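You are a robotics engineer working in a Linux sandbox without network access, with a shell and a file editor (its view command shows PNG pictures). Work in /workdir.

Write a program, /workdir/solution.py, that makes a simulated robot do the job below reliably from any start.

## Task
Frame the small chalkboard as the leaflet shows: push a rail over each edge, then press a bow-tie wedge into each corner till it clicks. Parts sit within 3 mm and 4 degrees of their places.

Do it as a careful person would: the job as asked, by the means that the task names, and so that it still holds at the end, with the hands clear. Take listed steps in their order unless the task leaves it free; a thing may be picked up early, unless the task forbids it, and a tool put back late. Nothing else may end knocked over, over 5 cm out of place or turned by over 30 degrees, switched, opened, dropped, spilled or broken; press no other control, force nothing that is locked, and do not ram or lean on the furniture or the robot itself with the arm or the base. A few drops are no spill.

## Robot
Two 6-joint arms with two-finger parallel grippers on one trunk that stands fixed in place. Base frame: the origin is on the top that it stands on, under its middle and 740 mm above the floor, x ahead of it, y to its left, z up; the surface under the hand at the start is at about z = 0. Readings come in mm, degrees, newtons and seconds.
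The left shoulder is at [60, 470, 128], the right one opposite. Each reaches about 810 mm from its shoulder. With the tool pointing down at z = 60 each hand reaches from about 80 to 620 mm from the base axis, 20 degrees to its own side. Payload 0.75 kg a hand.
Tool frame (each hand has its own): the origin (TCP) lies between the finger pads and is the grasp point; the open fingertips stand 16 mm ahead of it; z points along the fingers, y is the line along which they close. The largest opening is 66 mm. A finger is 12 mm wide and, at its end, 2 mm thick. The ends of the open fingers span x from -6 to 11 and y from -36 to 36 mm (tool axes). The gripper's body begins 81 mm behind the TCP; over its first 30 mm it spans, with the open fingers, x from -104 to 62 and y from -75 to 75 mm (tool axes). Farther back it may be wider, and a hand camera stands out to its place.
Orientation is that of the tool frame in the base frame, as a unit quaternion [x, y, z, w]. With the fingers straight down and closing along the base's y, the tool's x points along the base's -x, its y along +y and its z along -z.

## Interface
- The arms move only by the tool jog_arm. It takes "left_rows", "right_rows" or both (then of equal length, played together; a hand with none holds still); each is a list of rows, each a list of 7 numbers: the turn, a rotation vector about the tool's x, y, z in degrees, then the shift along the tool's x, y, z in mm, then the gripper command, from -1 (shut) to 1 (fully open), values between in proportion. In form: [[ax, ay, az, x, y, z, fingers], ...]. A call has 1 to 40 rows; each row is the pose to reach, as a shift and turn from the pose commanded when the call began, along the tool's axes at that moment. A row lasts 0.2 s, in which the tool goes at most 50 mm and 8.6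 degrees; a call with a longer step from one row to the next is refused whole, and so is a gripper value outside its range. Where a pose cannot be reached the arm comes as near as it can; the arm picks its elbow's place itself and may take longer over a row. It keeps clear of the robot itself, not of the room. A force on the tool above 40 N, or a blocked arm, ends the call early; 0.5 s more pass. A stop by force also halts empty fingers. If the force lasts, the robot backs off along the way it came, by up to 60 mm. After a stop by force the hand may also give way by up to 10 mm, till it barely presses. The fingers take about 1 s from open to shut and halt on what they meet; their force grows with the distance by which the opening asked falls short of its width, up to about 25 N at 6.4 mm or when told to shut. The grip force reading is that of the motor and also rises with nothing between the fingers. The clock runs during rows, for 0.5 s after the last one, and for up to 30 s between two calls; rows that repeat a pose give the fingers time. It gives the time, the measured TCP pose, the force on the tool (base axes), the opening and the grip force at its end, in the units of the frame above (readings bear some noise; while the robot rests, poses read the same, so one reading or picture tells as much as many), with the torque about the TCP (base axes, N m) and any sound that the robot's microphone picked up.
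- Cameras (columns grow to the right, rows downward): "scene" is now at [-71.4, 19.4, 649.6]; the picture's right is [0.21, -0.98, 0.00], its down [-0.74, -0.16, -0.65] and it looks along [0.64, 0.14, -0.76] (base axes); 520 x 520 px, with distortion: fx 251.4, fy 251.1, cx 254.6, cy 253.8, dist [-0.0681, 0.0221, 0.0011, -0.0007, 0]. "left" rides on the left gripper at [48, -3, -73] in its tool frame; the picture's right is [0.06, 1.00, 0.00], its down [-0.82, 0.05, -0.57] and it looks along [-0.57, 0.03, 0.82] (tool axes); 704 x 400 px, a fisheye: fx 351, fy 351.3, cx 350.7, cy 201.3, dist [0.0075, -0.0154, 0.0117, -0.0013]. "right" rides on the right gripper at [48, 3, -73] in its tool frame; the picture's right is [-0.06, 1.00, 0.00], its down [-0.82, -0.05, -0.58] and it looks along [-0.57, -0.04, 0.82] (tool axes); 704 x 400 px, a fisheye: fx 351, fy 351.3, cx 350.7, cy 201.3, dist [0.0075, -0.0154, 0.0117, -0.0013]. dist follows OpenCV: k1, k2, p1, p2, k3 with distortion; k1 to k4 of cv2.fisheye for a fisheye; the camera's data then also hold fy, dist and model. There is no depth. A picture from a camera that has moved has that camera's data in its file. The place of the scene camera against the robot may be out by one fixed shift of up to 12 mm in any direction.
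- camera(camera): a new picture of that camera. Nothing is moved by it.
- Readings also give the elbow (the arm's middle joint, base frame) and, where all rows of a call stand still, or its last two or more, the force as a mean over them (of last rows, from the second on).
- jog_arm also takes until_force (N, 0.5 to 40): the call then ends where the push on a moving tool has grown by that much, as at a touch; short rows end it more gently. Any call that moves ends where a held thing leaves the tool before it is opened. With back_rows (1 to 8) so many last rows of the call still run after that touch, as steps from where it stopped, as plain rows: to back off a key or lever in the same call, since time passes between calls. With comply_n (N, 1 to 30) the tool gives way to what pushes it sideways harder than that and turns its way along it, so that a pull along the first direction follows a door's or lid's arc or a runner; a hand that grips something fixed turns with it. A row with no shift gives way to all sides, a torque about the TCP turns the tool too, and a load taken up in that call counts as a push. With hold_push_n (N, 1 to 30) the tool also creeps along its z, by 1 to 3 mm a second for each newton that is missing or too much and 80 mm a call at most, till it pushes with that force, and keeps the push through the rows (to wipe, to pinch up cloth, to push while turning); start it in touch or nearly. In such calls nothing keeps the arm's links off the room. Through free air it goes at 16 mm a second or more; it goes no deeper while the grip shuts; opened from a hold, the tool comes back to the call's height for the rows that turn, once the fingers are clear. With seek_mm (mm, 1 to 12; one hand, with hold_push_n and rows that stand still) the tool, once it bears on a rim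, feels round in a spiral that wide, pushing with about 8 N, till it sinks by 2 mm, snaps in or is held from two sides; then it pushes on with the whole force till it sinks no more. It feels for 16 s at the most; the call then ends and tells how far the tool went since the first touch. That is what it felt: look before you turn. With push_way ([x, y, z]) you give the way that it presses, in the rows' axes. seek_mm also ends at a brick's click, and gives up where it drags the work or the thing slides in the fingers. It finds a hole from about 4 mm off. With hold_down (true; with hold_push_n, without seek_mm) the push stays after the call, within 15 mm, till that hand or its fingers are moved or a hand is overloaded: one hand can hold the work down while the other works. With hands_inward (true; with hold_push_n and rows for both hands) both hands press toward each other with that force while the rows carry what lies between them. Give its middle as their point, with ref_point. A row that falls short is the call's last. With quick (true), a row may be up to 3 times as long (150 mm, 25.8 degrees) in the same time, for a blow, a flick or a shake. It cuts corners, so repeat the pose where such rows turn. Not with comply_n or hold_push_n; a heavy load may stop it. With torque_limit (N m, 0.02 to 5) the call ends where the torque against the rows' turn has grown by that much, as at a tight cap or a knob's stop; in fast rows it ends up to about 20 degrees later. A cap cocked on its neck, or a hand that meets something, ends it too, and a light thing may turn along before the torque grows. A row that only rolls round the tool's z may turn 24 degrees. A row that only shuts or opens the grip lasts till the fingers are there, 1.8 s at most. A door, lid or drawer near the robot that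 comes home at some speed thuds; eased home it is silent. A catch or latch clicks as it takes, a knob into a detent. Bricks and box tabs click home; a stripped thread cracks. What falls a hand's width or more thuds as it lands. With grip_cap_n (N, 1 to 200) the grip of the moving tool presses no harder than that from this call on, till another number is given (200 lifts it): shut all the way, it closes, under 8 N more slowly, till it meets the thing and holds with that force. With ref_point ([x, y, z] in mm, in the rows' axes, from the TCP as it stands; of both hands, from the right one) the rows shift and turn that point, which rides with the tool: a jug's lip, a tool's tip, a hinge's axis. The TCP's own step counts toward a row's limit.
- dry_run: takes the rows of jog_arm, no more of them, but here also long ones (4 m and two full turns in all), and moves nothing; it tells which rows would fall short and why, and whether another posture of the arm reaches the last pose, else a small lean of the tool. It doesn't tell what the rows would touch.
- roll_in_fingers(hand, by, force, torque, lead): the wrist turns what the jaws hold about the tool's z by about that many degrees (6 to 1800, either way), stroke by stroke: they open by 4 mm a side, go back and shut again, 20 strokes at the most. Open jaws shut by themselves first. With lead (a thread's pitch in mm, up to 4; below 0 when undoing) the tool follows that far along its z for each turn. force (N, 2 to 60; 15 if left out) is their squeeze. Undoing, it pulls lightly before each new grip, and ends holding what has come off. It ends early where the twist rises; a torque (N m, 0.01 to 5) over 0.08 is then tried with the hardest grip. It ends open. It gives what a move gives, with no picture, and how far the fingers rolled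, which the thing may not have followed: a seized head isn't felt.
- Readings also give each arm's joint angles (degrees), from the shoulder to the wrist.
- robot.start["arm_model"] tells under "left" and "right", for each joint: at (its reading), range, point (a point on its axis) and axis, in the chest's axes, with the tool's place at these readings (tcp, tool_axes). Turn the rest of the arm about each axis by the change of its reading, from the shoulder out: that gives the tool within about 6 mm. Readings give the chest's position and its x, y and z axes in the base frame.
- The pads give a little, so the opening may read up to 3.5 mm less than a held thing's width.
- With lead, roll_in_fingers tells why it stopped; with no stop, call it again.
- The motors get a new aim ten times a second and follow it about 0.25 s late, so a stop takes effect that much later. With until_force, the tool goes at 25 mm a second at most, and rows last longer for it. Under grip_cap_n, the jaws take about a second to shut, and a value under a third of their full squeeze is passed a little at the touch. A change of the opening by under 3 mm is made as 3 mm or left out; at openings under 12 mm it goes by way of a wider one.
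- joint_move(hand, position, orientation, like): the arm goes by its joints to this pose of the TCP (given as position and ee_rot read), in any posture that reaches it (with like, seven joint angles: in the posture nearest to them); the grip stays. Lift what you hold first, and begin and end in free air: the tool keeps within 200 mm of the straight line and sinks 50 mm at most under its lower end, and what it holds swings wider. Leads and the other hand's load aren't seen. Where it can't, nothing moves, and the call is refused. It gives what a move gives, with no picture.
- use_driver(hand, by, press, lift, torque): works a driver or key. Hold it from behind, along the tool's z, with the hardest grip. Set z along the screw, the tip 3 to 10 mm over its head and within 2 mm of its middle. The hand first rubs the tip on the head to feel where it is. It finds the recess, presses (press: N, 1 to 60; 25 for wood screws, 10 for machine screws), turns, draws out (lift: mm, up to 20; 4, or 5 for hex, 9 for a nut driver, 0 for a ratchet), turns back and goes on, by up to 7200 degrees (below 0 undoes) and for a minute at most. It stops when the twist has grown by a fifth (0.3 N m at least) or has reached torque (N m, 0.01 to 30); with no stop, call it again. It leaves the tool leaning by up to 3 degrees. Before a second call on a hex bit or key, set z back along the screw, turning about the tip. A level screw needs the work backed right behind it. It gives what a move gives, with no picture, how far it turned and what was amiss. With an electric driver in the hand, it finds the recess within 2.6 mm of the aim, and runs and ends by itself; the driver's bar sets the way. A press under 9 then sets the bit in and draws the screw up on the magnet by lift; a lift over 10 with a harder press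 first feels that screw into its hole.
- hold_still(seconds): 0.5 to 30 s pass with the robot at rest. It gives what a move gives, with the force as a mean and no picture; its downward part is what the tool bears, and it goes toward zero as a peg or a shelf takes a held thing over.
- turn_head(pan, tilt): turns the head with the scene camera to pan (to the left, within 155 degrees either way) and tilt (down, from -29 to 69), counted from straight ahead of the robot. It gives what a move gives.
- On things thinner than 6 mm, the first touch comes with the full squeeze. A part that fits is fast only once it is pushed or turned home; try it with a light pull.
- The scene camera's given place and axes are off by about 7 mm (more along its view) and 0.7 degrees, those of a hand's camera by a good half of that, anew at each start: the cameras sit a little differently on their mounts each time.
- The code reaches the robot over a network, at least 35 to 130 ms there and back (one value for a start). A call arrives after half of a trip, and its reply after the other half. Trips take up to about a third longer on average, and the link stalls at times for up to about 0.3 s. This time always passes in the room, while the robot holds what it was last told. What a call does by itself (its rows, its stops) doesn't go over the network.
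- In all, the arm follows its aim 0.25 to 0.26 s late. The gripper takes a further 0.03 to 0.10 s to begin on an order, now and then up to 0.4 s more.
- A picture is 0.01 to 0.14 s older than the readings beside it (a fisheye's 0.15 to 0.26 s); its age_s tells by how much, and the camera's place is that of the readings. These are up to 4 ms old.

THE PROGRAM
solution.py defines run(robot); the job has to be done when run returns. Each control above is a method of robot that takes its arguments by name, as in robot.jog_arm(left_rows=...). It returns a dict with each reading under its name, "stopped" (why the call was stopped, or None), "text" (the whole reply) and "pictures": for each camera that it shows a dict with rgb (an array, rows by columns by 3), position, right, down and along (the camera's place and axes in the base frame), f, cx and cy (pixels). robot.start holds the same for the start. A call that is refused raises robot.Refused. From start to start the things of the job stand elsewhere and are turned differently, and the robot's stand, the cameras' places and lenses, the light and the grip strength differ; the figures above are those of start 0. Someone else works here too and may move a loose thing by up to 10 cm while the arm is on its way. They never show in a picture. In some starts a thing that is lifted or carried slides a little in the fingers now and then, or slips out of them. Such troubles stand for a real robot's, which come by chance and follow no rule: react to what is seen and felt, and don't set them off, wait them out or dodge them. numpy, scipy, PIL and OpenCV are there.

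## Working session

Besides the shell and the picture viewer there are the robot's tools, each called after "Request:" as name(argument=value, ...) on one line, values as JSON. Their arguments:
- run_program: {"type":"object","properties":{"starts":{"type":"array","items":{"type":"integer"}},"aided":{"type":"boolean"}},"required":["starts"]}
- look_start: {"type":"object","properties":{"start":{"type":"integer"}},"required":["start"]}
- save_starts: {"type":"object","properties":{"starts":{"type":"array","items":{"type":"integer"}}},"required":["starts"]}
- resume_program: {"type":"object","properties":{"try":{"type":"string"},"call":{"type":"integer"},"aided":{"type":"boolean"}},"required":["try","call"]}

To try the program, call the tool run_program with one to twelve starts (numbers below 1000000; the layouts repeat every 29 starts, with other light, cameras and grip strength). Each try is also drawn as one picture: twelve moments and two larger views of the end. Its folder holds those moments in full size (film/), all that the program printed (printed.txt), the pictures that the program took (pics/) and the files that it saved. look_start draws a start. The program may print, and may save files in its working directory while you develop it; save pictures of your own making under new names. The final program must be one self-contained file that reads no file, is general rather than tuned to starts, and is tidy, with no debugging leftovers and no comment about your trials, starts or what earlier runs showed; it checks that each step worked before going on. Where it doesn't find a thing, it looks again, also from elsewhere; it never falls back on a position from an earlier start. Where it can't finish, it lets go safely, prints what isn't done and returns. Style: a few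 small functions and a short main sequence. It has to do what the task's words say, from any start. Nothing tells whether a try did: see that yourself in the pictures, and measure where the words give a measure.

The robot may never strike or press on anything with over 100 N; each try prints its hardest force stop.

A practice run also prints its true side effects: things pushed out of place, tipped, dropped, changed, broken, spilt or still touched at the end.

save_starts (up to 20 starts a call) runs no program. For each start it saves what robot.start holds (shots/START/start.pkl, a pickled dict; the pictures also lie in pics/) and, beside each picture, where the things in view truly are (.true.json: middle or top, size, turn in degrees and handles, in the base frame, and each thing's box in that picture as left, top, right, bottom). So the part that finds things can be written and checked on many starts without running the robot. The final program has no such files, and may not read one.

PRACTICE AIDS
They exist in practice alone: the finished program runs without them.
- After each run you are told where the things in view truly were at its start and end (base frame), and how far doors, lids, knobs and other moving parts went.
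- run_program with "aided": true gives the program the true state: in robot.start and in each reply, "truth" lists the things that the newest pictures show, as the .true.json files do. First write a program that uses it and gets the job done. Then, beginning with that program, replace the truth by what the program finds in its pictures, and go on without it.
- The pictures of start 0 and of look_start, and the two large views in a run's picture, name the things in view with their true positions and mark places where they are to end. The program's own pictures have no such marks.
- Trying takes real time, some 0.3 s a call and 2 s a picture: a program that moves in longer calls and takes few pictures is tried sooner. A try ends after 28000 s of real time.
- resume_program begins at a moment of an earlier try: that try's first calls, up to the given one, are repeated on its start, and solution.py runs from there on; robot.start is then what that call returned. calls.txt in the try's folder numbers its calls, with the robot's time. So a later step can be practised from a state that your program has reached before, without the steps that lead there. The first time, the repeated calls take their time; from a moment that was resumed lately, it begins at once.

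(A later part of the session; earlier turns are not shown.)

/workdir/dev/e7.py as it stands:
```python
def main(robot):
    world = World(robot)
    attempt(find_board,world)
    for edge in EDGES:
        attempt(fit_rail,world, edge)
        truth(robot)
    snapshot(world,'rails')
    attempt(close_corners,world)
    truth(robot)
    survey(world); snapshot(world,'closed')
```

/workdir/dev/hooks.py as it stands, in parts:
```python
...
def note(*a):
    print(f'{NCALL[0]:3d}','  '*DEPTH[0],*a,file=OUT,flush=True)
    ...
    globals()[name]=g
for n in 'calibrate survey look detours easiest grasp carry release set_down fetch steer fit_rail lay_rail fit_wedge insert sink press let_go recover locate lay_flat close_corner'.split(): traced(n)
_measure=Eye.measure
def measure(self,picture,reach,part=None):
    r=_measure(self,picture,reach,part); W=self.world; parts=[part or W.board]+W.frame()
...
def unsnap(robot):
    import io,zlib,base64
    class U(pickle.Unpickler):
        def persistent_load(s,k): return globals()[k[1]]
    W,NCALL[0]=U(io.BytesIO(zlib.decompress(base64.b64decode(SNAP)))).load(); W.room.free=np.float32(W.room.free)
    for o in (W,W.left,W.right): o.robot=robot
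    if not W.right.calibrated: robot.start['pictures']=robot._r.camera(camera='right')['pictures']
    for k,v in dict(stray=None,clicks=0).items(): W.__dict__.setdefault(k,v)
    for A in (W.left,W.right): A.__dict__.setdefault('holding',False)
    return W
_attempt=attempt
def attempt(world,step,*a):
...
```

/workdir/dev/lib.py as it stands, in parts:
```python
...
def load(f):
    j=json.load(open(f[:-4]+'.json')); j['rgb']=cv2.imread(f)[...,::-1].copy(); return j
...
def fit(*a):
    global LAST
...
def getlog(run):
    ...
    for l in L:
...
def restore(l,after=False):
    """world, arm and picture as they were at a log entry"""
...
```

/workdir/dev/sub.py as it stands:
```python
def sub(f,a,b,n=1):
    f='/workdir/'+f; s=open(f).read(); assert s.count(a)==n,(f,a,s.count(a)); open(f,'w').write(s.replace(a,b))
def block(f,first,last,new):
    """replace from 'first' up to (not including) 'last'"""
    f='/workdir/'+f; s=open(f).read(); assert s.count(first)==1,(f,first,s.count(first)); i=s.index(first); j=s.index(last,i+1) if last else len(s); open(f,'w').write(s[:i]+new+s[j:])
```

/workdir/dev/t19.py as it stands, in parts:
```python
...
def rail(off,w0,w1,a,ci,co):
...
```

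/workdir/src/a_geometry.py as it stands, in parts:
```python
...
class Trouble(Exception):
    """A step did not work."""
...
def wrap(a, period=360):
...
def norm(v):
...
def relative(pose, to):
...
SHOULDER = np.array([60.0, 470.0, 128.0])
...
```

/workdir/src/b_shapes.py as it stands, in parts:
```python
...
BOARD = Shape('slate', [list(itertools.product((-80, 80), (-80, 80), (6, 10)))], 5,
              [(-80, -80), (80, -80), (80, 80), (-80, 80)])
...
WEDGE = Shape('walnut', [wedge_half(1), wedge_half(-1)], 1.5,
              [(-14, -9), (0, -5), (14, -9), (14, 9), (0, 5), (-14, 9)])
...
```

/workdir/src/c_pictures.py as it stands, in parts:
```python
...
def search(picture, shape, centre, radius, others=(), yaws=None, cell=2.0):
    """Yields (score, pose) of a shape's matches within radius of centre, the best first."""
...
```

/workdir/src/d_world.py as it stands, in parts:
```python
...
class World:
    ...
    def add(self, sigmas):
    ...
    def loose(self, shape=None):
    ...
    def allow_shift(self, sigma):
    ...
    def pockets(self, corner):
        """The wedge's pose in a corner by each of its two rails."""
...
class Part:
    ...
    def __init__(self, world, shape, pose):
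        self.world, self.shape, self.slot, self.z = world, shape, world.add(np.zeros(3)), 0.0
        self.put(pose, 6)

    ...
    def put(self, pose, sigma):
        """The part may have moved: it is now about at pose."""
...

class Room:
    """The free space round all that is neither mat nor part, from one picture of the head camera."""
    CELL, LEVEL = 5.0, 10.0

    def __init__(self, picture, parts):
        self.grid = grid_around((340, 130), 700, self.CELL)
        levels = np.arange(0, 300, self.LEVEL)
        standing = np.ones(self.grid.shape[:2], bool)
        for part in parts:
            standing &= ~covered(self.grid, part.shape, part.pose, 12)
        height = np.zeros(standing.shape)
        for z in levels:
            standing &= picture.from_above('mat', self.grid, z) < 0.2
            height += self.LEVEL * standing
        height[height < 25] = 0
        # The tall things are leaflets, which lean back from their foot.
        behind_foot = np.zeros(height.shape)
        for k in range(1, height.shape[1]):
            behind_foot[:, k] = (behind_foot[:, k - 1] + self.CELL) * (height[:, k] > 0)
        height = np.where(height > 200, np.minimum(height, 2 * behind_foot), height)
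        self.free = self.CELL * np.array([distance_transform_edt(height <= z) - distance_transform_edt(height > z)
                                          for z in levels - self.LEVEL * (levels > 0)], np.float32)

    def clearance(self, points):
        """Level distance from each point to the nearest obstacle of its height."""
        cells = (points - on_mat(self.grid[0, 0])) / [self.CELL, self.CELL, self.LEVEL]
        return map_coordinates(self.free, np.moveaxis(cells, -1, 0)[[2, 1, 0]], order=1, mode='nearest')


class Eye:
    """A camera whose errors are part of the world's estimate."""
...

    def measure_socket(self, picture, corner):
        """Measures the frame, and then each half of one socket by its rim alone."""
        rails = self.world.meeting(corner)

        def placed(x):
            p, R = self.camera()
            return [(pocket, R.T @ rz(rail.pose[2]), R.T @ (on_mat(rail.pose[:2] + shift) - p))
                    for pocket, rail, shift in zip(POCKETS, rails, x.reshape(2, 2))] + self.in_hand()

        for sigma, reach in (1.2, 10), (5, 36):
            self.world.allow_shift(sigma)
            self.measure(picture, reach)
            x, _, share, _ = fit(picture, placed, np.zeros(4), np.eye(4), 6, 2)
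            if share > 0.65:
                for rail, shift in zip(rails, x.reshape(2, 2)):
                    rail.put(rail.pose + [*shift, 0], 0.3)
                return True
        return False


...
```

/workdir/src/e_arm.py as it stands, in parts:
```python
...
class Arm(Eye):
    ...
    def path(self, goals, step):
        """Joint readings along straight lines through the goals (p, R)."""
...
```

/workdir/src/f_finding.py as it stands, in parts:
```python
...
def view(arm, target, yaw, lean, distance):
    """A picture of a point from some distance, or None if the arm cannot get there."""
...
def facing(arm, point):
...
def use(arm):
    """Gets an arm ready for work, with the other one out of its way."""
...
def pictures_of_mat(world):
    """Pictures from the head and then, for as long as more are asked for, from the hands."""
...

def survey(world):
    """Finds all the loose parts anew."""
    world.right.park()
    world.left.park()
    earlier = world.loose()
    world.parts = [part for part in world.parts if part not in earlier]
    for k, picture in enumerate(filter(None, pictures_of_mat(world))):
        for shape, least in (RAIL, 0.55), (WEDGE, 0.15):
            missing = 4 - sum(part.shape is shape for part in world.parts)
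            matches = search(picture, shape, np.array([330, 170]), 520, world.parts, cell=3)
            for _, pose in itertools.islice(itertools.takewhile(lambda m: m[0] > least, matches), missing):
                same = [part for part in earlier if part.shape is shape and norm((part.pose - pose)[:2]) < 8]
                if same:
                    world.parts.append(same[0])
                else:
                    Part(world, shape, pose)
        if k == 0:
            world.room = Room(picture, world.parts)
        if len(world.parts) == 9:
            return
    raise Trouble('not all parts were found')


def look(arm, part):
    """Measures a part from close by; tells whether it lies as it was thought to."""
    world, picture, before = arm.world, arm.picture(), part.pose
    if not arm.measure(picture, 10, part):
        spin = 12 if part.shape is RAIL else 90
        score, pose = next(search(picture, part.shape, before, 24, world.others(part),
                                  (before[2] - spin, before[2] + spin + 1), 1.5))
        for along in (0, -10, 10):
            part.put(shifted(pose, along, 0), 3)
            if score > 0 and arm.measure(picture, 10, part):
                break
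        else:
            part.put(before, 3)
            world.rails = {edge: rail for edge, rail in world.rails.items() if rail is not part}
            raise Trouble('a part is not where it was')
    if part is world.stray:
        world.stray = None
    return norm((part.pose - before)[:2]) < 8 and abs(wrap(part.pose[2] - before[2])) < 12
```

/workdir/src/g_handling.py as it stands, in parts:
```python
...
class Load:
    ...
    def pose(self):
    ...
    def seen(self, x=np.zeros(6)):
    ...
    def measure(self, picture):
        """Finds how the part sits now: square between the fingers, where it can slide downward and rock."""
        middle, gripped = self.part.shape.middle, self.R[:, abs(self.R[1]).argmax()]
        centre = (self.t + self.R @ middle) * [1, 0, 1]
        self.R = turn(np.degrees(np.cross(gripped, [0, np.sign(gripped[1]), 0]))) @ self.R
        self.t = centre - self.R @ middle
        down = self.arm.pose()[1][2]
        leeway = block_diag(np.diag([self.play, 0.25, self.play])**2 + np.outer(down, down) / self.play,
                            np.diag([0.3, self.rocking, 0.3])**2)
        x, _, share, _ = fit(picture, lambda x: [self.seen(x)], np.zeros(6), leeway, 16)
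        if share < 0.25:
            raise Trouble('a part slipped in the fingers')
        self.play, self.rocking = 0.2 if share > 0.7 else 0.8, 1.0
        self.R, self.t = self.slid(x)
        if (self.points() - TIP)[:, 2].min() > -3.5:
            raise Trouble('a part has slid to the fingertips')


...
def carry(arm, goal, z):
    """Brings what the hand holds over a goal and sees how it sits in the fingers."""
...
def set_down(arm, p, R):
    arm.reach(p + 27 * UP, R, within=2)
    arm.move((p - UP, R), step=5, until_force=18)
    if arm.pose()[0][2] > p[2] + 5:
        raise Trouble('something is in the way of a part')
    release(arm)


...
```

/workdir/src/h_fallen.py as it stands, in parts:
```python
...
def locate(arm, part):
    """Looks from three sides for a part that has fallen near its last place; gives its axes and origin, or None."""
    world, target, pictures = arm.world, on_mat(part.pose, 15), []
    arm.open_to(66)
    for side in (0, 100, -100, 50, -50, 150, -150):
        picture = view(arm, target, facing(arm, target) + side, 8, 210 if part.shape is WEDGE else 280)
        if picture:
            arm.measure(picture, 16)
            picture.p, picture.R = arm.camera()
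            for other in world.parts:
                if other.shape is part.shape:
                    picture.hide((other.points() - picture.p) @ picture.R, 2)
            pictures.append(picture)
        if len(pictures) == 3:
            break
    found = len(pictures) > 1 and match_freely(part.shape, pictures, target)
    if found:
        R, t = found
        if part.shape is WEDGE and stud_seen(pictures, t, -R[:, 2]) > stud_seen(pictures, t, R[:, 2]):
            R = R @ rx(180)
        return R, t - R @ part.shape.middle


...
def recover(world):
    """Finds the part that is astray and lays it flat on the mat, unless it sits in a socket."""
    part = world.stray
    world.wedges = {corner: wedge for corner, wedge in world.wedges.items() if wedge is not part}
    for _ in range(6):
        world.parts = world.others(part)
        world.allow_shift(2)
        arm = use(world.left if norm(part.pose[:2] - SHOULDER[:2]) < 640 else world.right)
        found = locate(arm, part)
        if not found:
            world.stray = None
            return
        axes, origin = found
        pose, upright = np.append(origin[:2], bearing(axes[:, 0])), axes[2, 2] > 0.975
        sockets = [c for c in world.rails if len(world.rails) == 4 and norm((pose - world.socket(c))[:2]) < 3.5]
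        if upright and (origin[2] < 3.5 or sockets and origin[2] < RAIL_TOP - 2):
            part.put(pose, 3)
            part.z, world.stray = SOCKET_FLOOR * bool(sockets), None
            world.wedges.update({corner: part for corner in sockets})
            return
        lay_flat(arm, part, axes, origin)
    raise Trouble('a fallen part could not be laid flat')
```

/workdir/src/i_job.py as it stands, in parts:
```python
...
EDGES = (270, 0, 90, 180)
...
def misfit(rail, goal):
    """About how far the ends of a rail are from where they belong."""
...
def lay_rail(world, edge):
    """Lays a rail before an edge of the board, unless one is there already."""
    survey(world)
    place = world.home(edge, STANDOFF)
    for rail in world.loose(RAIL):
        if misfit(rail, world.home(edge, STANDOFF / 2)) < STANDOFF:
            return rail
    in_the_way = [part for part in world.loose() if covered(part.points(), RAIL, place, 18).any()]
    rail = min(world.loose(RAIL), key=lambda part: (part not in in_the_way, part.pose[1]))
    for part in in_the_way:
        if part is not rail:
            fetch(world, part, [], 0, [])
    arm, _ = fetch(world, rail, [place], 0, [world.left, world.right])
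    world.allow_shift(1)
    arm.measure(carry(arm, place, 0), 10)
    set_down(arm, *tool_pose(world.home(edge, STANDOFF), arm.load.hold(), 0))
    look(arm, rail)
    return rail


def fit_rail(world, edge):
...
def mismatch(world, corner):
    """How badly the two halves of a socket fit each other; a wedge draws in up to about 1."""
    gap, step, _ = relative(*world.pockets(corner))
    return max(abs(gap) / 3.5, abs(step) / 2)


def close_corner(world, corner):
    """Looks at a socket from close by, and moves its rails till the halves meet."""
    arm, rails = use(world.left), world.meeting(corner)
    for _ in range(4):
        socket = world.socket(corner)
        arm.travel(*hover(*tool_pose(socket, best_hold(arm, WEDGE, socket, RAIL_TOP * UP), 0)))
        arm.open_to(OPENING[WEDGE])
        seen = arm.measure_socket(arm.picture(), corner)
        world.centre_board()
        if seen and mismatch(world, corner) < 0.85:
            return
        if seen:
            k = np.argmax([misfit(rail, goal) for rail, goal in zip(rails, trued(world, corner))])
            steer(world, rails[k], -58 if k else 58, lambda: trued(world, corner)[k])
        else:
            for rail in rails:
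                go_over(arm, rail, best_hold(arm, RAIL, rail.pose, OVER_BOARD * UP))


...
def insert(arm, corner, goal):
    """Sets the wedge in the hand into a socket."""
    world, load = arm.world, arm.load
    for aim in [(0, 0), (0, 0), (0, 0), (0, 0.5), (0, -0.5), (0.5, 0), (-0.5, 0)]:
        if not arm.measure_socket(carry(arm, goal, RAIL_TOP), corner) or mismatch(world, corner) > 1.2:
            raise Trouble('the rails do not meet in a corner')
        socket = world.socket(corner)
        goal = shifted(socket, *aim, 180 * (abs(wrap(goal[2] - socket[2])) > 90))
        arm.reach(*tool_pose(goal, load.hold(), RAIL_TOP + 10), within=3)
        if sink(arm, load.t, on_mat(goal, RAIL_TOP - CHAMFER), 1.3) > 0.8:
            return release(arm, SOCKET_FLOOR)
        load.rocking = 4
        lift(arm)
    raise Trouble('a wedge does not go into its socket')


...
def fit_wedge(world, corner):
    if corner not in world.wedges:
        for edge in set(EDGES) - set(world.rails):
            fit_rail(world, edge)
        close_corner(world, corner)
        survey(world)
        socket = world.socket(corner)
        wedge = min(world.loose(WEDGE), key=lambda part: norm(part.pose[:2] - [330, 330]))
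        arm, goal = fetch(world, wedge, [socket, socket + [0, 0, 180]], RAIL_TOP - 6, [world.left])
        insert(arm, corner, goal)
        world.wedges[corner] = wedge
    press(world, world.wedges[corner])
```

```bash
cd /workdir && ls runs | tail -3 && ls runs/038* && ls runs/038*/* | head -60 && cat dev/sum.py && cat dev/v.py && ls dev
```

```text
038_start5
038_start7
038_start9
runs/038_start1:
106.snap
168.snap
234.snap
24.snap
277.snap
343.snap
432.snap
526.snap
calls.txt
film
film.png
log.pkl
mov.pkl
pics
printed.txt
solution.py
trace.txt

runs/038_start5:
115.snap
162.snap
24.snap
251.snap
298.snap
354.snap
406.snap
495.snap
calls.txt
film
film.png
log.pkl
mov.pkl
pics
printed.txt
solution.py
trace.txt

runs/038_start7:
119.snap
205.snap
24.snap
249.snap
306.snap
384.snap
545.snap
73.snap
calls.txt
film
film.png
log.pkl
mov.pkl
pics
printed.txt
solution.py
trace.txt

runs/038_start9:
128.snap
176.snap
24.snap
245.snap
292.snap
499.snap
603.snap
675.snap
calls.txt
film
film.png
log.pkl
mov.pkl
pics
printed.txt
solution.py
trace.txt
runs/038_start1/106.snap
runs/038_start1/168.snap
runs/038_start1/234.snap
runs/038_start1/24.snap
runs/038_start1/277.snap
runs/038_start1/343.snap
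runs/038_start1/432.snap
runs/038_start1/526.snap
runs/038_start1/calls.txt
runs/038_start1/film.png
runs/038_start1/log.pkl
runs/038_start1/mov.pkl
runs/038_start1/printed.txt
runs/038_start1/solution.py
runs/038_start1/trace.txt
runs/038_start5/115.snap
runs/038_start5/162.snap
runs/038_start5/24.snap
runs/038_start5/251.snap
runs/038_start5/298.snap
runs/038_start5/354.snap
runs/038_start5/406.snap
runs/038_start5/495.snap
runs/038_start5/calls.txt
runs/038_start5/film.png
runs/038_start5/log.pkl
runs/038_start5/mov.pkl
runs/038_start5/printed.txt
runs/038_start5/solution.py
runs/038_start5/trace.txt
runs/038_start7/119.snap
runs/038_start7/205.snap
runs/038_start7/24.snap
runs/038_start7/249.snap
runs/038_start7/306.snap
runs/038_start7/384.snap
runs/038_start7/545.snap
runs/038_start7/73.snap
runs/038_start7/calls.txt
runs/038_start7/film.png
runs/038_start7/log.pkl
runs/038_start7/mov.pkl
runs/038_start7/printed.txt
runs/038_start7/solution.py
runs/038_start7/trace.txt
runs/038_start9/128.snap
runs/038_start9/176.snap
runs/038_start9/24.snap
runs/038_start9/245.snap
runs/038_start9/292.snap
runs/038_start9/499.snap
runs/038_start9/603.snap
runs/038_start9/675.snap
runs/038_start9/calls.txt
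runs/038_start9/film.png
runs/038_start9/log.pkl
runs/038_start9/mov.pkl
runs/038_start9/printed.txt
runs/038_start9/solution.py
runs/038_start9/trace.txt
"""sum.py run: a short account of each try of a run"""
import sys,glob,re
for d in sorted(sum((glob.glob(f'/workdir/runs/{int(r.split("/")[0]):03d}_start'+(r+'/*').split('/')[1]) for r in sys.argv[1:]),[])):
    T=open(d+'/trace.txt').read().split('\n'); print('==',d[14:],open(d+'/printed.txt').read().strip().replace('\n',' | ')[-220:],end='')
    out=[];c=0
    for i,l in enumerate(T):
        w=l.split(); B=re.findall(r'\[([^\]]*)\]',l)
        if len(w)<2: continue
        if w[1] in('fit_rail','fit_wedge'):
            out.append(f'\n  {w[0]} {w[1][4]}{w[2]}:' if w[1][4]=='w' or w[2]=='270' else f'| {w[0]} r{w[2]}:'); c=(270,0,90,180).index(int(w[2]))
        elif w[1]=='!!':
            m=l.split(None,3)[3]
            if not T[i-1].split()[1:2]==['!!']: out.append(f'[{w[0]} {w[2]} {m[9:-2] if m.startswith("Trouble") else m}]')
        elif w[1] in('detours','lay_flat','locate','steer'): out.append(w[1][:3])
        elif w[1]=='gaps': out.append('(%.1f %.1f)'%tuple(map(float,B[c].split()[:2])))
        elif w[1]=='grasp' and w[2]=='right': out.append('R')
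        elif w[1]=='sink':
            j=next((k for k in range(i,len(T)) if T[k].split()[1:2]==['->']),None)
            out.append('sink%.1f'%float(T[j].split()[2])+'s'*T[j-1].count(' s[') if j else 'sink')
        elif w[1]=='load':
            z=float(B[1].split()[2])
            if abs(z)>1.8: out.append(f'slid{z:.0f}')
        elif w[1]=='#' and 'snap' not in l: out.append(f'#{w[0]} '+l.split('#')[1].strip()[:60]+';')
        elif w[1]=='#': out.append('snapF'+re.findall(r'F(-?\d+)',T[i+1])[-1] if 'bow' in T[i+1] else 'snap?')
    print(' '.join(out))
"""v.py run calls... [sc=1] [base=map] [crop=x0,y0,x1,y1] [cols=2] [before]"""
from lib import *
import mont
opt=dict(a.split('=') for a in sys.argv if '=' in a); calls=[int(a) for a in sys.argv[2:] if a.isdigit()]
ims=[]; sc=float(opt.get('sc',1))
for l in getlog(sys.argv[1]):
    if l['call'] in calls:
        W,A,P=restore(l,'before' not in sys.argv)
        for base in opt.get('base','').split(','):
            im=overlay(P,[] if 'raw' in sys.argv else seen(A,W.parts,W.jit),sc,base=base or None)
            if 'crop' in opt:
                x0,y0,x1,y1=[int(int(v)*sc) for v in opt['crop'].split(',')]; im=im[y0:y1,x0:x1].copy()
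            cv2.putText(im,f"{l['call']} {l['tag']}",(5,15),0,.5,(0,255,255),1); ims.append(im)
mont.mont(ims,'/workdir/dev/m1.png',int(opt.get('cols',2)))
base.py
cal5.pkl
cal5b.pkl
ctl0.py
e1.py
e10.py
e11.py
e12.py
e13.py
e14.py
e15.py
e2.py
e3.py
e4.py
e5.py
e6.py
e7.py
e8.py
e9.py
fit0.py
go.py
hooks.py
k1.py
kin0.py
kin1.py
l3.png
l5.png
l9.png
lay.py
lay2.py
lay3.py
lib.py
lint.py
low.py
m1.png
m2.png
mksnap.sh
mont.py
sc0.png
sc12.png
sc24.png
shares.py
snap.py
src_035
sub.py
sum.py
t1.py
t10.py
t11.py
t12.py
t13.py
t14.py
t15.py
t16.py
t17.py
t18.py
t19.py
t2.py
t20.py
t21.py
t22.py
t23.py
t24.py
t25.py
t26.py
t27.py
t28.py
t29.py
t3.py
t30.py
t31.py
t4.py
t5.py
t6.py
t7.py
t8.py
t9.py
v.py
vis0.py
```

View /workdir/start0/pics/000_scene.png

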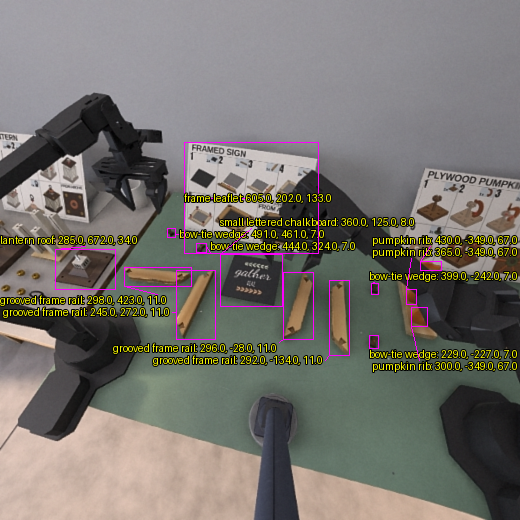

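```bash
cd /workdir && python dev/sum.py 38 && cat dev/lint.py && cat dev/mksnap.sh dev/go.py && cat dev/lib.py
```

```text
== 038_start1 The chalkboard is framed. | cpu 31.467418143 calls 618 pics 88
  24 r270: det R ste | 106 r0: R ste | 168 r90: ste | 234 r180: ste 
  277 w270: (-1.9 -0.0) (-1.4 -0.3) sink3.4s snapF27 
  343 w0: (-0.7 -1.3) det (-0.6 -1.4) sink-1.0ss (-0.9 -1.1) sink5.5s snapF21 
  432 w90: (-0.4 0.6) det R (-0.6 0.7) sink1.4 snapF25 
  526 w180: (-1.1 -0.2) det det R (-1.0 -0.3) sink2.6s snapF14
== 038_start5 The chalkboard is framed. | cpu 47.583855952 calls 673 pics 100
  24 r270: R [58 set_down something is in the way of a part] loc 
  70 r270: R ste | 115 r0: ste | 162 r90: det [170 look a part is not where it was] | 171 r90: det #185 stopped in row 10 (left hand): the held thing left the tool;; [185 carry a part slipped out of the fingers] loc | 198 r90: det ste | 251 r180: ste 
  298 w270: (-0.4 -0.7) (-0.7 -0.7) sink2.0 snapF11 
  354 w0: (-0.3 0.2) det (-0.3 0.1) sink4.5s snapF12 
  406 w90: (0.0 0.4) det R slid3 (-0.1 0.4) sink4.6s snapF12 
  495 w180: (-0.1 -1.0) det R #515 stopped in row 6 (right hand): the held thing left the tool;; [515 carry a part slipped out of the fingers] loc 
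  519 w180: (0.0 -0.9) det [532 look a part is not where it was] 
  535 w180: (-0.1 -0.8) det R [561 look a part is not where it was] loc lay loc 
  602 w180: (-0.1 -0.9) slid3 (-0.0 -0.9) sink1.9 snapF16
== 038_start7 The chalkboard is framed. | cpu 31.064491327 calls 663 pics 90
  24 r270: ste | 73 r0: det ste | 119 r90: det det R ste | 205 r180: ste 
  249 w270: (0.0 0.4) (0.2 0.4) sink1.5 snapF12 
  306 w0: (0.0 -0.4) [323 look a part is not where it was] 
  325 w0: (0.0 -0.4) (0.1 -0.4) sink5.3s snapF9 
  384 w90: (-1.1 1.1) (-1.3 1.0) sink-0.0ssssss (-1.1 0.8) sink-0.5ssss (-1.8 0.6) sink-0.3sss (-2.1 0.3) sink3.4sss snapF20 
  545 w180: (-1.2 2.7) ste (-0.1 -0.0) det R (0.1 0.0) sink3.9 snapF20
== 038_start9 The chalkboard is framed. | cpu 37.058380278 calls 974 pics 119
  24 r270: det det R ste | 128 r0: R ste | 176 r90: det det ste | 245 r180: ste 
  292 w270: (0.2 -1.6) (0.1 -1.5) sink-1.1ssssssss (-0.5 -1.4) sink-0.6ssssss (0.3 -1.2) sink-0.7ssss (0.5 -1.1) sink-1.1ssss (-0.1 -0.2) sink1.0s snapF14 
  499 w0: (-0.3 -1.8) ste (-0.6 0.4) (-0.6 0.4) sink0.9 snapF22 
  603 w90: (-1.7 -0.1) (-0.9 -0.3) sink4.1s snapF12 
  675 w180: (-3.7 -0.6) ste (-2.5 0.9) det R (-2.2 0.9) sink-1.2ssss (-2.3 1.0) sink-0.8ssss (-2.0 2.3) sink-1.8ssss (-2.4 2.4) sink-1.7ssss (-2.9 3.3) [865 insert the rails do not meet in a corner] loc 
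  886 w180: (-2.8 3.3) ste (-0.4 0.7) (-0.4 0.8) sink2.6 snapF17
"""names used but never defined, and definitions never used"""
import ast,builtins,sys,symtable
s=open('/workdir/solution.py').read(); top=symtable.symtable(s,'s','exec'); G={x.get_name() for x in top.get_symbols() if x.is_assigned() or x.is_imported() or x.is_namespace()}|set(dir(builtins)); used=set()
def walk(t):
    for x in t.get_symbols():
        if x.is_referenced() and (x.is_global() or t is top):
            used.add(x.get_name())
            if x.get_name() not in G: print('undefined',x.get_name(),'in',t.get_name())
    for c in t.get_children(): walk(c)
walk(top)
if len(sys.argv)>1:
    print('unused',G-used-set(dir(builtins)))
    T=ast.parse(s); A={n.attr for n in ast.walk(T) if isinstance(n,ast.Attribute) and isinstance(n.ctx,ast.Load)}
    print('unused attrs',{n.attr for n in ast.walk(T) if isinstance(n,ast.Attribute)}-A,{f.name for c in T.body if isinstance(c,ast.ClassDef) for f in c.body if isinstance(f,ast.FunctionDef)}-A)
    print('long',[k+1 for k,l in enumerate(s.split('\n')) if len(l)>120])
#!/bin/bash
echo "SNAP='$(base64 -w0 $1)'" > /workdir/dev/snap.py
main=go_on
import glob,json,pickle,os,sys
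for f in sorted(glob.glob('/workdir/src/[a-y]_*.py')): exec(compile(open(f).read(),f,'exec'))
np.set_printoptions(precision=2,suppress=True,linewidth=200)
SH=dict(B=BOARD,R=RAIL,W=WEDGE)
def load(f):
    j=json.load(open(f[:-4]+'.json')); j['rgb']=cv2.imread(f)[...,::-1].copy(); return j
class FakeRobot:
    def __init__(s,start): s.start=start
def overlay(picture,things,sc=1,gamma=.7,base=None):
    im=np.uint8(255*(picture.data['rgb'][...,::-1]/255.)**gamma) if base is None else cv2.cvtColor(np.uint8(255*np.nan_to_num(picture.maps[base]).clip(0,1)),cv2.COLOR_GRAY2BGR)
    im=cv2.resize(im,None,fx=sc,fy=sc,interpolation=cv2.INTER_CUBIC)
    for k,(shape,R,t) in enumerate(things):
        i=shape.outline(-R.T@t)
        for other,M,o in things[:k]+things[k+1:]: i&=~other.hides((shape.points@R.T+t-o)@M,-o@M)
        for u in picture.pixels(shape.points[i]@R.T+t):
            if np.isfinite(u).all() and abs(u).max()<2000: cv2.circle(im,np.int32(((u+.5)*sc-.5)*16),12,(0,0,255),-1,cv2.LINE_AA,4)
    m=cv2.resize(np.uint8(np.isnan(picture.maps['mat'])),None,fx=sc,fy=sc,interpolation=cv2.INTER_NEAREST); im[m>0,0]=np.minimum(im[m>0,0].astype(int)+70,255)
    return im
def seen(arm,parts,jit=np.zeros(6)):
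    p,R=arm.camera(); p,R=p+jit[:3],turn(jit[3:])@R
    return [(a.shape,R.T@rz(a.pose[2]),R.T@(on_mat(a.pose,a.z)-p)) for a in parts]+([arm.load.seen()] if arm.load else [])
_fit=fit
def fit(*a):
    global LAST
    LAST=_fit(*a); return LAST
def rundir(run): return sorted(glob.glob('/workdir/runs/%03d_start%s'%(int(str(run).split('/')[0]),(str(run)+'/*').split('/')[1])))[0]
def getlog(run):
    L=pickle.load(open(rundir(run)+'/log.pkl','rb'))
    for l in L:
        if 'data' in l: l['data']['rgb']=cv2.imdecode(l['data']['png'],1)[...,::-1].copy()
    return L
def start(n): return pickle.load(open(f'/workdir/shots/{n}/start.pkl','rb'))
def mkpart(W,nm,slot,z):
    p=Part.__new__(Part); p.world,p.shape,p.slot,p.z=W,SH[nm],slot,z; return p
def restore(l,after=False):
    """world, arm and picture as they were at a log entry"""
    W=World(FakeRobot(start(0))); A=getattr(W,l['arm']); A.read(l['reply'])
    P=Picture(l['data']); A.mount=A.mount[0],A.reading[1].T@P.R
    W.x=l['x'].copy(); W.cov=np.float64(l['cov']); parts=l['parts']; ld=l['load']; W.jit=np.zeros(6)
    if after and 'x1' in l: W.x=l['x1'][:-6].copy(); parts=l['parts1']; W.jit=l['x1'][-6:]
    if after and 'load1' in l: ld=l['load1']
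    W.parts=[mkpart(W,*p) for p in parts]
    W.board=[p for p in W.parts if p.shape is BOARD][0]
    if ld:
        A.load=Load.__new__(Load); A.load.arm,A.load.part,A.load.R,A.load.t=A,mkpart(W,ld[0],None,0),ld[1],ld[2]
    return W,A,A.picture(l['data'])
```

```bash
cd /workdir && cat dev/t30.py; cat dev/shares.py; python dev/shares.py 38; grep -n -A12 "^ 5[3-8] .*carry" runs/038_start5/trace.txt | cut -c1-220 | head -40; grep -h "load" runs/038_start5/trace.txt | cut -c1-150
```

```text
"""t30.py run/start:call ... load fits with found edges"""
from lib import *
import mont,lib
ims=[];L={}
for a in sys.argv[1:]:
    if a.count(':')!=1: continue
    run,call=a.split(':'); L[run]=L.get(run) or getlog(run)
    l=[l for l in L[run] if l['call']==int(call)][0]; W,A,P=restore(l,False)
    A.load.play,A.load.rocking=.8,3; A.load.measure(P); sh=np.array(lib.LAST[2:]); shape,R,t=A.load.seen(); sc=3.6
    im=overlay(P,[],sc,base='walnut' if 'map' in sys.argv else None); i,uv,n,iv=P.edges(shape,R,t,[],3)
    if 'raw' not in sys.argv:
        for u in P.pixels(shape.points[iv]@R.T+t): cv2.circle(im,np.int32(((u+.5)*sc-.5)*16),14,(0,0,255),-1,cv2.LINE_AA,4)
        for u in uv: cv2.circle(im,np.int32(((u+.5)*sc-.5)*16),14,(0,255,0),-1,cv2.LINE_AA,4)
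    c=np.int32(P.pixels(t+R@WEDGE.middle)*sc); im=im[c[1]-190:c[1]+190,c[0]-260:c[0]+260].copy()
    cv2.putText(im,f"{a} {sh}",(5,15),0,.5,(0,255,255),1); ims.append(im)
mont.mont(ims,'/workdir/dev/m1.png',3)
import re,glob,sys,collections
D=collections.defaultdict(list)
for r in sys.argv[1:]:
  for f in sorted(glob.glob('/workdir/runs/%03d_*/trace.txt'%int(r))):
    T=open(f).read().split('\n'); tag=f[15:-10].replace('_start','/'); held=''
    for i,l in enumerate(T):
        w=l.split(); B=re.findall(r'\[([^\]]*)\]',l)
        if len(w)<3: continue
        if w[1]=='grasp': held=w[-1]
        if w[1]=='load': D['load'+held].append((float(B[0].split()[0]),tag+':'+w[0]))
        if w[1]=='measure' and w[2]=='True' and (' W[' in l or ' R[' in l): D['look'+'RW'[' W[' in l]].append((float(B[0].split()[1]),tag+':'+w[0]))
        if w[1]=='gaps': D['socket'].append((float(w[-1]),tag+':'+w[0]))
for k,v in D.items(): v.sort(); print(k,len(v),'median',v[len(v)//2][0],*['%.2f@%s'%a for a in v[:9]])
lookR 153 median 0.93 0.53@38/1:259 0.71@38/5:294 0.71@38/9:688 0.72@38/7:119 0.74@38/1:128 0.74@38/5:286 0.75@38/1:115 0.75@38/7:56 0.75@38/7:69
load36 39 median 0.86 0.56@38/5:56 0.63@38/1:250 0.68@38/9:144 0.69@38/5:216 0.70@38/1:121 0.70@38/1:123 0.74@38/7:91 0.75@38/5:214 0.78@38/5:267
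socket 54 median 1.0 0.88@38/9:313 0.94@38/1:436 0.95@38/5:303 0.96@38/1:299 0.96@38/9:344 0.96@38/9:451 0.97@38/1:282 0.97@38/5:410 0.97@38/7:456
lookW 53 median 0.83 0.47@38/5:548 0.47@38/7:582 0.58@38/5:311 0.58@38/9:580 0.58@38/9:657 0.61@38/7:601 0.61@38/7:642 0.62@38/1:506 0.63@38/1:559
load28 65 median 0.96 0.31@38/5:554 0.35@38/5:556 0.63@38/5:372 0.73@38/9:762 0.79@38/9:548 0.82@38/9:927 0.83@38/7:405 0.83@38/7:588 0.83@38/7:590
31: 54      carry right [249.21 180.26 270.24] 0
32- 56        load [0.56 0.42] [ 0.04  0.01  0.1  -0.05 -0.04 -0.12] w 35.5
33- 56      measure True [1.1  1.05] B[355.51 179.39  -0.32] jit 0.13 0.06
34- 56      set_down right [249.48 174.24  30.22] y90l30s0
35- 57        . move True z 57.2 miss [0.9  1.42 0.76] [ 0.1  -0.36 -0.1 ] F [ 1.8  4.9 -0.1]
36- 58        . move True z 29.2 miss [0.31 1.64 6.15] [ 0.53 -0.25  0.13] F [ 1.9  5.6 11.2]
37- 58        !! set_down Trouble('something is in the way of a part')
38- 58      !! lay_rail Trouble('something is in the way of a part')
39- 58    !! fit_rail Trouble('something is in the way of a part')
40- 58  let_go right
41- 60    set_down right [328.14 -95.22  30.21] y179l30s-0
42- 61      . move True z 57.2 miss [ 0.44  0.04 -2.15] [0.23 0.35 0.11] F [-3.  -2.1 -2.7]
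43- 62      . move True z 29.2 miss [-0.    0.14  4.63] [ 0.36 -0.2   0.14] F [3.6 1.9 9.1]
 54        load [0.88 0.88] [ 0.41 -0.03  1.35  0.01 -0.11 -0.08] w 35.5
 56        load [0.56 0.42] [ 0.04  0.01  0.1  -0.05 -0.04 -0.12] w 35.5
 84        load [1.06 0.75] [-0.38  0.05  0.44 -0.04 -0.42  0.08] w 35.5
 86        load [1.02 1.  ] [-0.21  0.02  0.49  0.03  2.1  -0.1 ] w 35.5
130        load [0.89 0.78] [ 0.31 -0.06 -0.2  -0.    0.04 -0.19] w 35.7
133        load [0.8  0.76] [ 0.01 -0.11 -0.15  0.02  0.11 -0.16] w 35.7
184        load [0.87 0.73] [-0.4  -0.1   0.72 -0.01  0.06 -0.  ] w 35.5
214        load [0.75 0.73] [ 0.05 -0.19  0.65 -0.02 -0.27 -0.14] w 35.5
216        load [0.69 0.68] [-0.   -0.19  0.02 -0.05 -0.01 -0.13] w 35.5
265        load [0.96 0.96] [ 0.46  0.    0.29  0.08 -0.14  0.25] w 35.5
267        load [0.78 0.75] [ 0.01  0.03 -0.09  0.05  0.05  0.25] w 35.5
318      load [1.1  0.25] [-0.7  -0.03  0.56 -0.    0.03 -0.01] w 26.7
320        load [1.13 0.25] [-0.56 -0.05  1.   -0.02 -0.09  0.02] w 26.7
372      load [0.63 0.52] [ 0.17 -0.1   0.98  0.01 -0.05 -0.05] w 26.9
374        load [0.95 0.94] [-0.11 -0.09  0.29  0.02 -0.1  -0.07] w 26.9
426      load [1.02 1.  ] [ 0.06  0.21  1.14 -0.01 -0.08  0.08] w 26.9
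428        load [1. 1.] [-0.02  0.22  0.09 -0.01 -0.06  0.07] w 26.9
448      load [1. 1.] [ 0.01 -0.05 -0.51 -0.   -0.54 -0.02] w 26.9
451        load [0.96 0.94] [ 0.06 -0.06  2.99 -0.   -0.53 -0.01] w 26.9
514      load [1. 1.] [ 0.02  0.19  1.33  0.02 -0.45  0.01] w 26.9
554      load [0.31 0.  ] [-0.1  -0.06 -0.13 -0.03  0.1   0.02] w 26.9
556        load [0.35 0.06] [-0.14 -0.12  0.11 -0.03  0.09  0.01] w 26.9
622      load [1.02 1.  ] [-0.29 -0.04 -0.35 -0.04 -0.39  0.06] w 26.9
624        load [1.   0.97] [ 0.05  0.    2.51 -0.   -0.43 -0.01] w 26.9
```

```bash
cd /workdir && cp -r src dev/src_038 && cat > /tmp/ed1.py <<'EOF'
import sys; sys.path.insert(0,'/workdir/dev')
from sub import *
# load: second start farther down
sub('src/g_handling.py','''        x, _, share, _ = fit(picture, lambda x: [self.seen(x)], np.zeros(6), leeway, 16)
        if share < 0.25:
''','''        stayed, sank = (fit(picture, lambda x: [self.seen(x)], np.append(slide * down, np.zeros(3)), leeway, 16)
                        for slide in (0, 4))
        x, _, share, _ = sank if sank[2] > stayed[2] + 0.12 else stayed
        if share < 0.4:
''')
sub('src/g_handling.py','p[2] + 5:','p[2] + 8:')
EOF
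python /tmp/ed1.py && cat > dev/t32.py <<'EOF'
"""t32.py run/start ...: redo all load fits, both starts"""
from lib import *
import lib
R_=[]; f0=lib.fit
def f(*a):
    r=f0(*a); R_.append(r); return r
lib.fit=f
for run in sys.argv[1:]:
    for l in getlog(run):
        if 'load1' in l:
            W,A,P=restore(l,False); A.load.play,A.load.rocking=.8,1; R_.clear()
            try: A.load.measure(P)
            except Trouble as e: print('  ',e)
            a,b=R_
            if b[2]>a[2]+.04 or a[2]<.7: print(run,l['call'],l['load'][0],'%.2f %.2f'%(a[2],b[2]),a[0][:3],b[0][:3])
EOF
cd dev && python t32.py 38/1 38/5 38/7 38/9
```

```text
38/1 121 R 0.69 0.68 [ 0.36 -0.11  0.37] [ 0.44 -0.11  0.2 ]
38/1 123 R 0.67 0.68 [ 0.   -0.05 -0.05] [ 0.07 -0.04 -0.21]
38/1 250 R 0.62 0.61 [-0.1  -0.25  0.01] [-0.05 -0.24 -0.23]
38/1 361 W 0.63 0.62 [-0.35 -0.17  0.79] [ 0.52 -0.06 -1.04]
38/1 471 W 0.89 0.95 [ 0.44 -0.07  1.04] [ 1.11 -0.29 -0.48]
38/1 572 W 0.89 1.00 [ 0.03 -0.17  0.9 ] [ 0.65 -0.37 -0.51]
38/1 574 W 0.84 0.91 [-0.17 -0.15 -0.25] [ 0.35 -0.22 -1.38]
38/5 56 R 0.57 0.54 [-0.07  0.17  0.26] [-0.03  0.12  0.12]
38/5 216 R 0.68 0.69 [-0.13 -0.19 -0.11] [ 0.01 -0.18 -0.36]
38/5 372 W 0.63 0.50 [ 0.05 -0.05  0.87] [ 0.57  0.03 -0.64]
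   a part slipped in the fingers
38/5 554 W 0.33 0.38 [-0.09 -0.07 -0.08] [ 1.   -0.03 -2.26]
   a part slipped in the fingers
38/5 556 W 0.35 0.31 [-0.09 -0.12  0.19] [ 1.04 -0.02 -1.98]
38/5 622 W 0.93 1.00 [-0.71  0.02 -0.42] [ 0.08  0.11 -2.05]
38/7 345 W 0.80 0.85 [ 0.11 -0.02  0.54] [ 0.59 -0.05 -0.56]
38/7 588 W 0.81 1.00 [2.45 0.06 1.85] [3.05 0.17 0.39]
38/9 144 R 0.68 0.66 [ 0.05 -0.05 -0.03] [ 0.21 -0.04 -0.31]
```

```bash
cd /workdir && python - <<'EOF'
import sys; sys.path.insert(0,'/workdir/dev')
from sub import *
sub('src/g_handling.py','down = self.arm.pose()[1][2]','down = -self.arm.pose()[1][2]')
EOF
cd dev && python t32.py 38/1 38/5 38/7 38/9; python v.py 38/5 54 56 sc=1.3
```

```text
38/1 121 R 0.69 0.67 [ 0.36 -0.11  0.37] [ 0.29 -0.13  0.52]
38/1 123 R 0.67 0.69 [ 0.   -0.05 -0.05] [-0.05 -0.07  0.13]
38/1 250 R 0.62 0.63 [-0.1  -0.25  0.01] [-0.77  0.37  1.21]
38/1 361 W 0.63 0.93 [-0.35 -0.17  0.79] [-1.11 -0.2   2.35]
38/5 56 R 0.57 0.55 [-0.07  0.17  0.26] [-0.15  0.15  0.39]
38/5 216 R 0.68 0.68 [-0.13 -0.19 -0.11] [-0.26 -0.18  0.1 ]
38/5 372 W 0.63 0.67 [ 0.05 -0.05  0.87] [-0.28 -0.05  1.69]
38/5 428 W 1.00 1.05 [-0.22  0.22  0.34] [-0.84  0.15  1.5 ]
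   a part slipped in the fingers
38/5 554 W 0.33 0.31 [-0.09 -0.07 -0.08] [-1.18 -0.11  2.1 ]
   a part slipped in the fingers
38/5 556 W 0.35 0.38 [-0.09 -0.12  0.19] [-1.13 -0.15  2.28]
38/9 144 R 0.68 0.68 [ 0.05 -0.05 -0.03] [-0.18 -0.06  0.28]
```

View /workdir/dev/m1.png

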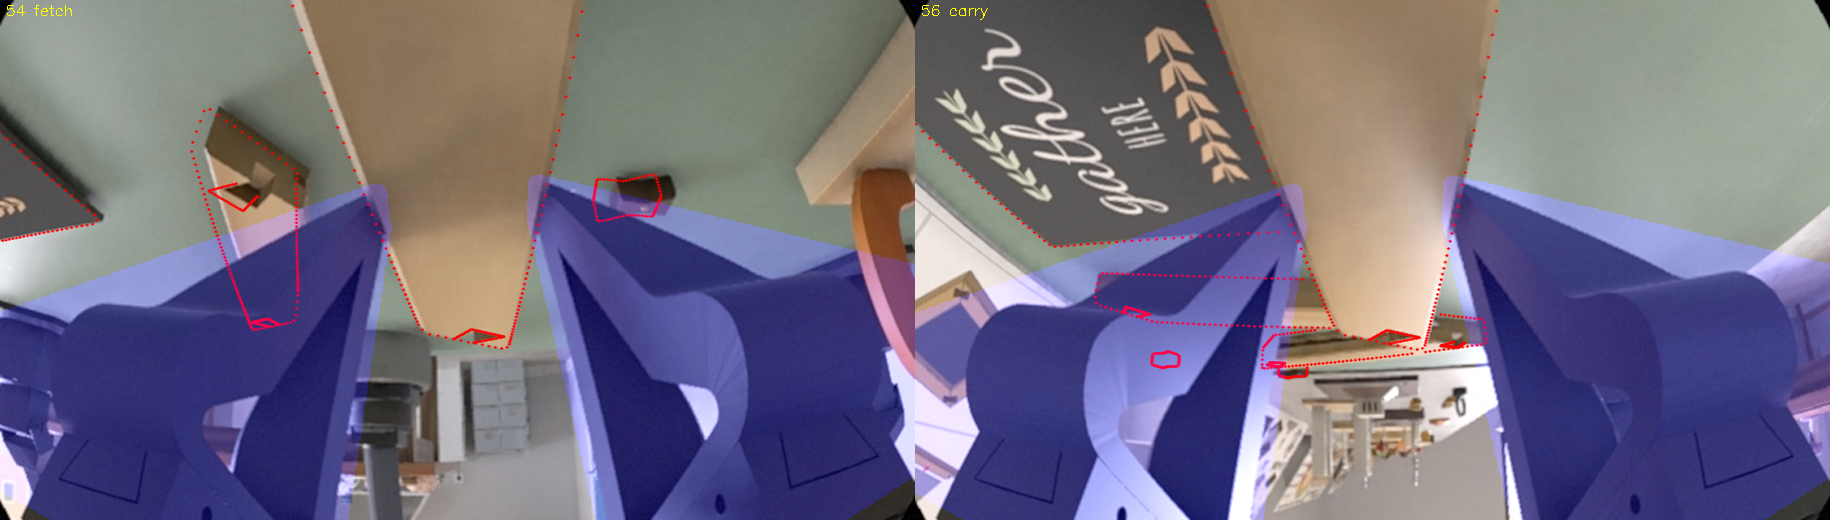

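```bash
cd /workdir && cat > /tmp/ed2.py <<'EOF'
import sys; sys.path.insert(0,'/workdir/dev')
from sub import *
sub('src/i_job.py','''    """How badly the two halves of a socket fit each other; a wedge draws in up to about 1."""
    gap, step, _ = relative(*world.pockets(corner))
    return max(abs(gap) / 3.5, abs(step) / 2)
''','''    """How badly the two halves of a socket fit each other; a wedge goes in easily up to 1."""
    gap, step, _ = relative(*world.pockets(corner))
    return max(abs(gap) / 1.8, abs(step) / 0.95)
''')
sub('src/i_job.py','mismatch(world, corner) < 0.85','mismatch(world, corner) < 1')
sub('src/i_job.py','mismatch(world, corner) > 1.2','mismatch(world, corner) > 2')
sub('src/i_job.py','[(0, 0), (0, 0), (0, 0), (0, 0.5), (0, -0.5), (0.5, 0), (-0.5, 0)]','[(0, 0), (0, 0), (0, 0), (0, 0.5), (0, -0.5)]')
sub('src/i_job.py','''    if corner not in world.wedges:
        for edge in set(EDGES) - set(world.rails):
            fit_rail(world, edge)
        close_corner''','''    for edge in EDGES:
        if edge not in world.rails:
            fit_rail(world, edge)
    if corner not in world.wedges:
        close_corner''')
sub('src/i_job.py','''    world.allow_shift(1)
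    arm.measure(carry(arm, place, 0), 10)
''','''    if not any(arm.measure_frame(carry(arm, place, 0))):
        raise Trouble('the board is not where it was')
''')
sub('src/d_world.py','''    def measure_socket(self, picture, corner):
''','''    def measure_frame(self, picture):
        """Yields whether the frame is found near its place, and then whether it is found farther off."""
        for sigma, reach in (1.2, 10), (5, 36):
            self.world.allow_shift(sigma)
            yield self.measure(picture, reach)

    def measure_socket(self, picture, corner):
''')
sub('src/d_world.py','''        for sigma, reach in (1.2, 10), (5, 36):
            self.world.allow_shift(sigma)
            self.measure(picture, reach)
            x, _,''','''        for _ in self.measure_frame(picture):
            x, _,''')
sub('src/d_world.py','''        self.world, self.shape, self.slot, self.z = world, shape, world.add(np.zeros(3)), 0.0
''','''        self.world, self.shape, self.slot = world, shape, world.add(np.zeros(3))
        self.z, self.missed = 0.0, False
''')
sub('src/f_finding.py','''            raise Trouble('a part is not where it was')
    if part is world.stray:
''','''            if part.missed:
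                world.stray = part
            part.missed = True
            raise Trouble('a part is not where it was')
    part.missed = False
    if part is world.stray:
''')
sub('src/f_finding.py','''def survey(world):
    """Finds all the loose parts anew."""
''','''def follow_board(world, picture):
    """Notices if the board has been moved; its rails then count as loose."""
    before = world.board.pose
    score, pose = next(search(picture, BOARD, before, 130, cell=3))
    pose[2] = before[2] + wrap(pose[2] - before[2], 90)
    if score > 0.55 and misfit(world.board, pose) > 12 + 3 * len(world.rails):
        world.board.put(pose, 6)
        world.rails = {}
        world.head.measure(picture, 4)


def survey(world):
    """Finds all the loose parts anew."""
''')
block('src/f_finding.py','''    earlier = world.loose()
''','''        for shape, least in''','''    pictures = filter(None, pictures_of_mat(world))
    overview = next(pictures)
    follow_board(world, overview)
    earlier = world.loose()
    world.parts = [part for part in world.parts if part not in earlier]
    for picture in itertools.chain([overview], pictures):
''')
sub('src/f_finding.py','if k == 0:','if picture is overview:')
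sub('src/h_fallen.py','''    for side in (0, 100, -100, 50, -50, 150, -150):
        picture = view(arm, target, facing(arm, target) + side, 8, 210 if part.shape is WEDGE else 280)
''','''    for lean, side in itertools.product((8, 28), (0, 100, -100, 50, -50, 150, -150)):
        picture = view(arm, target, facing(arm, target) + side, lean, 210 if part.shape is WEDGE else 280)
''')
sub('src/h_fallen.py','''        arm = use(world.left if norm(part.pose[:2] - SHOULDER[:2]) < 640 else world.right)
        found = locate(arm, part)
        if not found:
            world.stray = None
            return
''','''        for arm in [world.left, world.right][::1 if part.pose[1] > -30 else -1]:
            found = locate(use(arm), part)
            if found:
                break
        else:
            world.stray = None
            return
''')
sub('dev/hooks.py',"    for A in (W.left,W.right): A.__dict__.setdefault('holding',False)\n","    for A in (W.left,W.right): A.__dict__.setdefault('holding',False)\n    for p in W.parts: p.__dict__.setdefault('missed',False)\n")
sub('dev/hooks.py',"close_corner'.split()","close_corner follow_board'.split()")
EOF
python /tmp/ed2.py && ./build.sh dev/hooks.py && grep -n "misfit" src/*.py | head -3; grep -n "def misfit" -A4 src/i_job.py
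```

```text
1653 solution.py
undefined LAST in fit
undefined LAST in measure
undefined LAST in ms
undefined LAST in lm
undefined SNAP in unsnap
src/f_finding.py:78:    if score > 0.55 and misfit(world.board, pose) > 12 + 3 * len(world.rails):
src/i_job.py:23:        if misfit(rail, goal()) < 0.7:
src/i_job.py:25:        if misfit(rail, goal()) < 4.5:
41:def misfit(rail, goal):
42-    """About how far the ends of a rail are from where they belong."""
43-    return norm(relative(rail.pose, goal) * [1, 1, 1.6])
44-
45-
```

```bash
cd /workdir && cat > /tmp/ed3.py <<'EOF'
import sys; sys.path.insert(0,'/workdir/dev')
from sub import *
sub('src/f_finding.py','''        world.head.measure(picture, 4)


def survey''','''        world.head.measure(picture, 4)
        raise Trouble('the board has been moved')


def survey''')
sub('src/i_job.py','''def misfit(rail, goal):
    """About how far the ends of a rail are from where they belong."""
    return norm(relative(rail.pose, goal) * [1, 1, 1.6])


''','')
sub('src/d_world.py','''class Room:
''','''def misfit(part, goal):
    """About how far the ends of a rail, or the board's corners, are from where they belong."""
    return norm(relative(part.pose, goal) * [1, 1, 1.6])


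class Room:
''')
sub('dev/hooks.py',"_measure=Eye.measure\n","""_fb=follow_board
def follow_board(world,picture):
    s,p=next(search(picture,BOARD,world.board.pose,130,cell=3)); d=p-world.board.pose; note('board %.2f'%s,d[:2],'%.1f'%wrap(d[2],90)); _fb(world,picture)
_measure=Eye.measure
""")
sub('dev/hooks.py',"close_corner follow_board'.split()","close_corner'.split()")
EOF
python /tmp/ed3.py && ./build.sh dev/hooks.py
```

```text
1657 solution.py
undefined LAST in fit
undefined LAST in measure
undefined LAST in ms
undefined LAST in lm
undefined SNAP in unsnap
```

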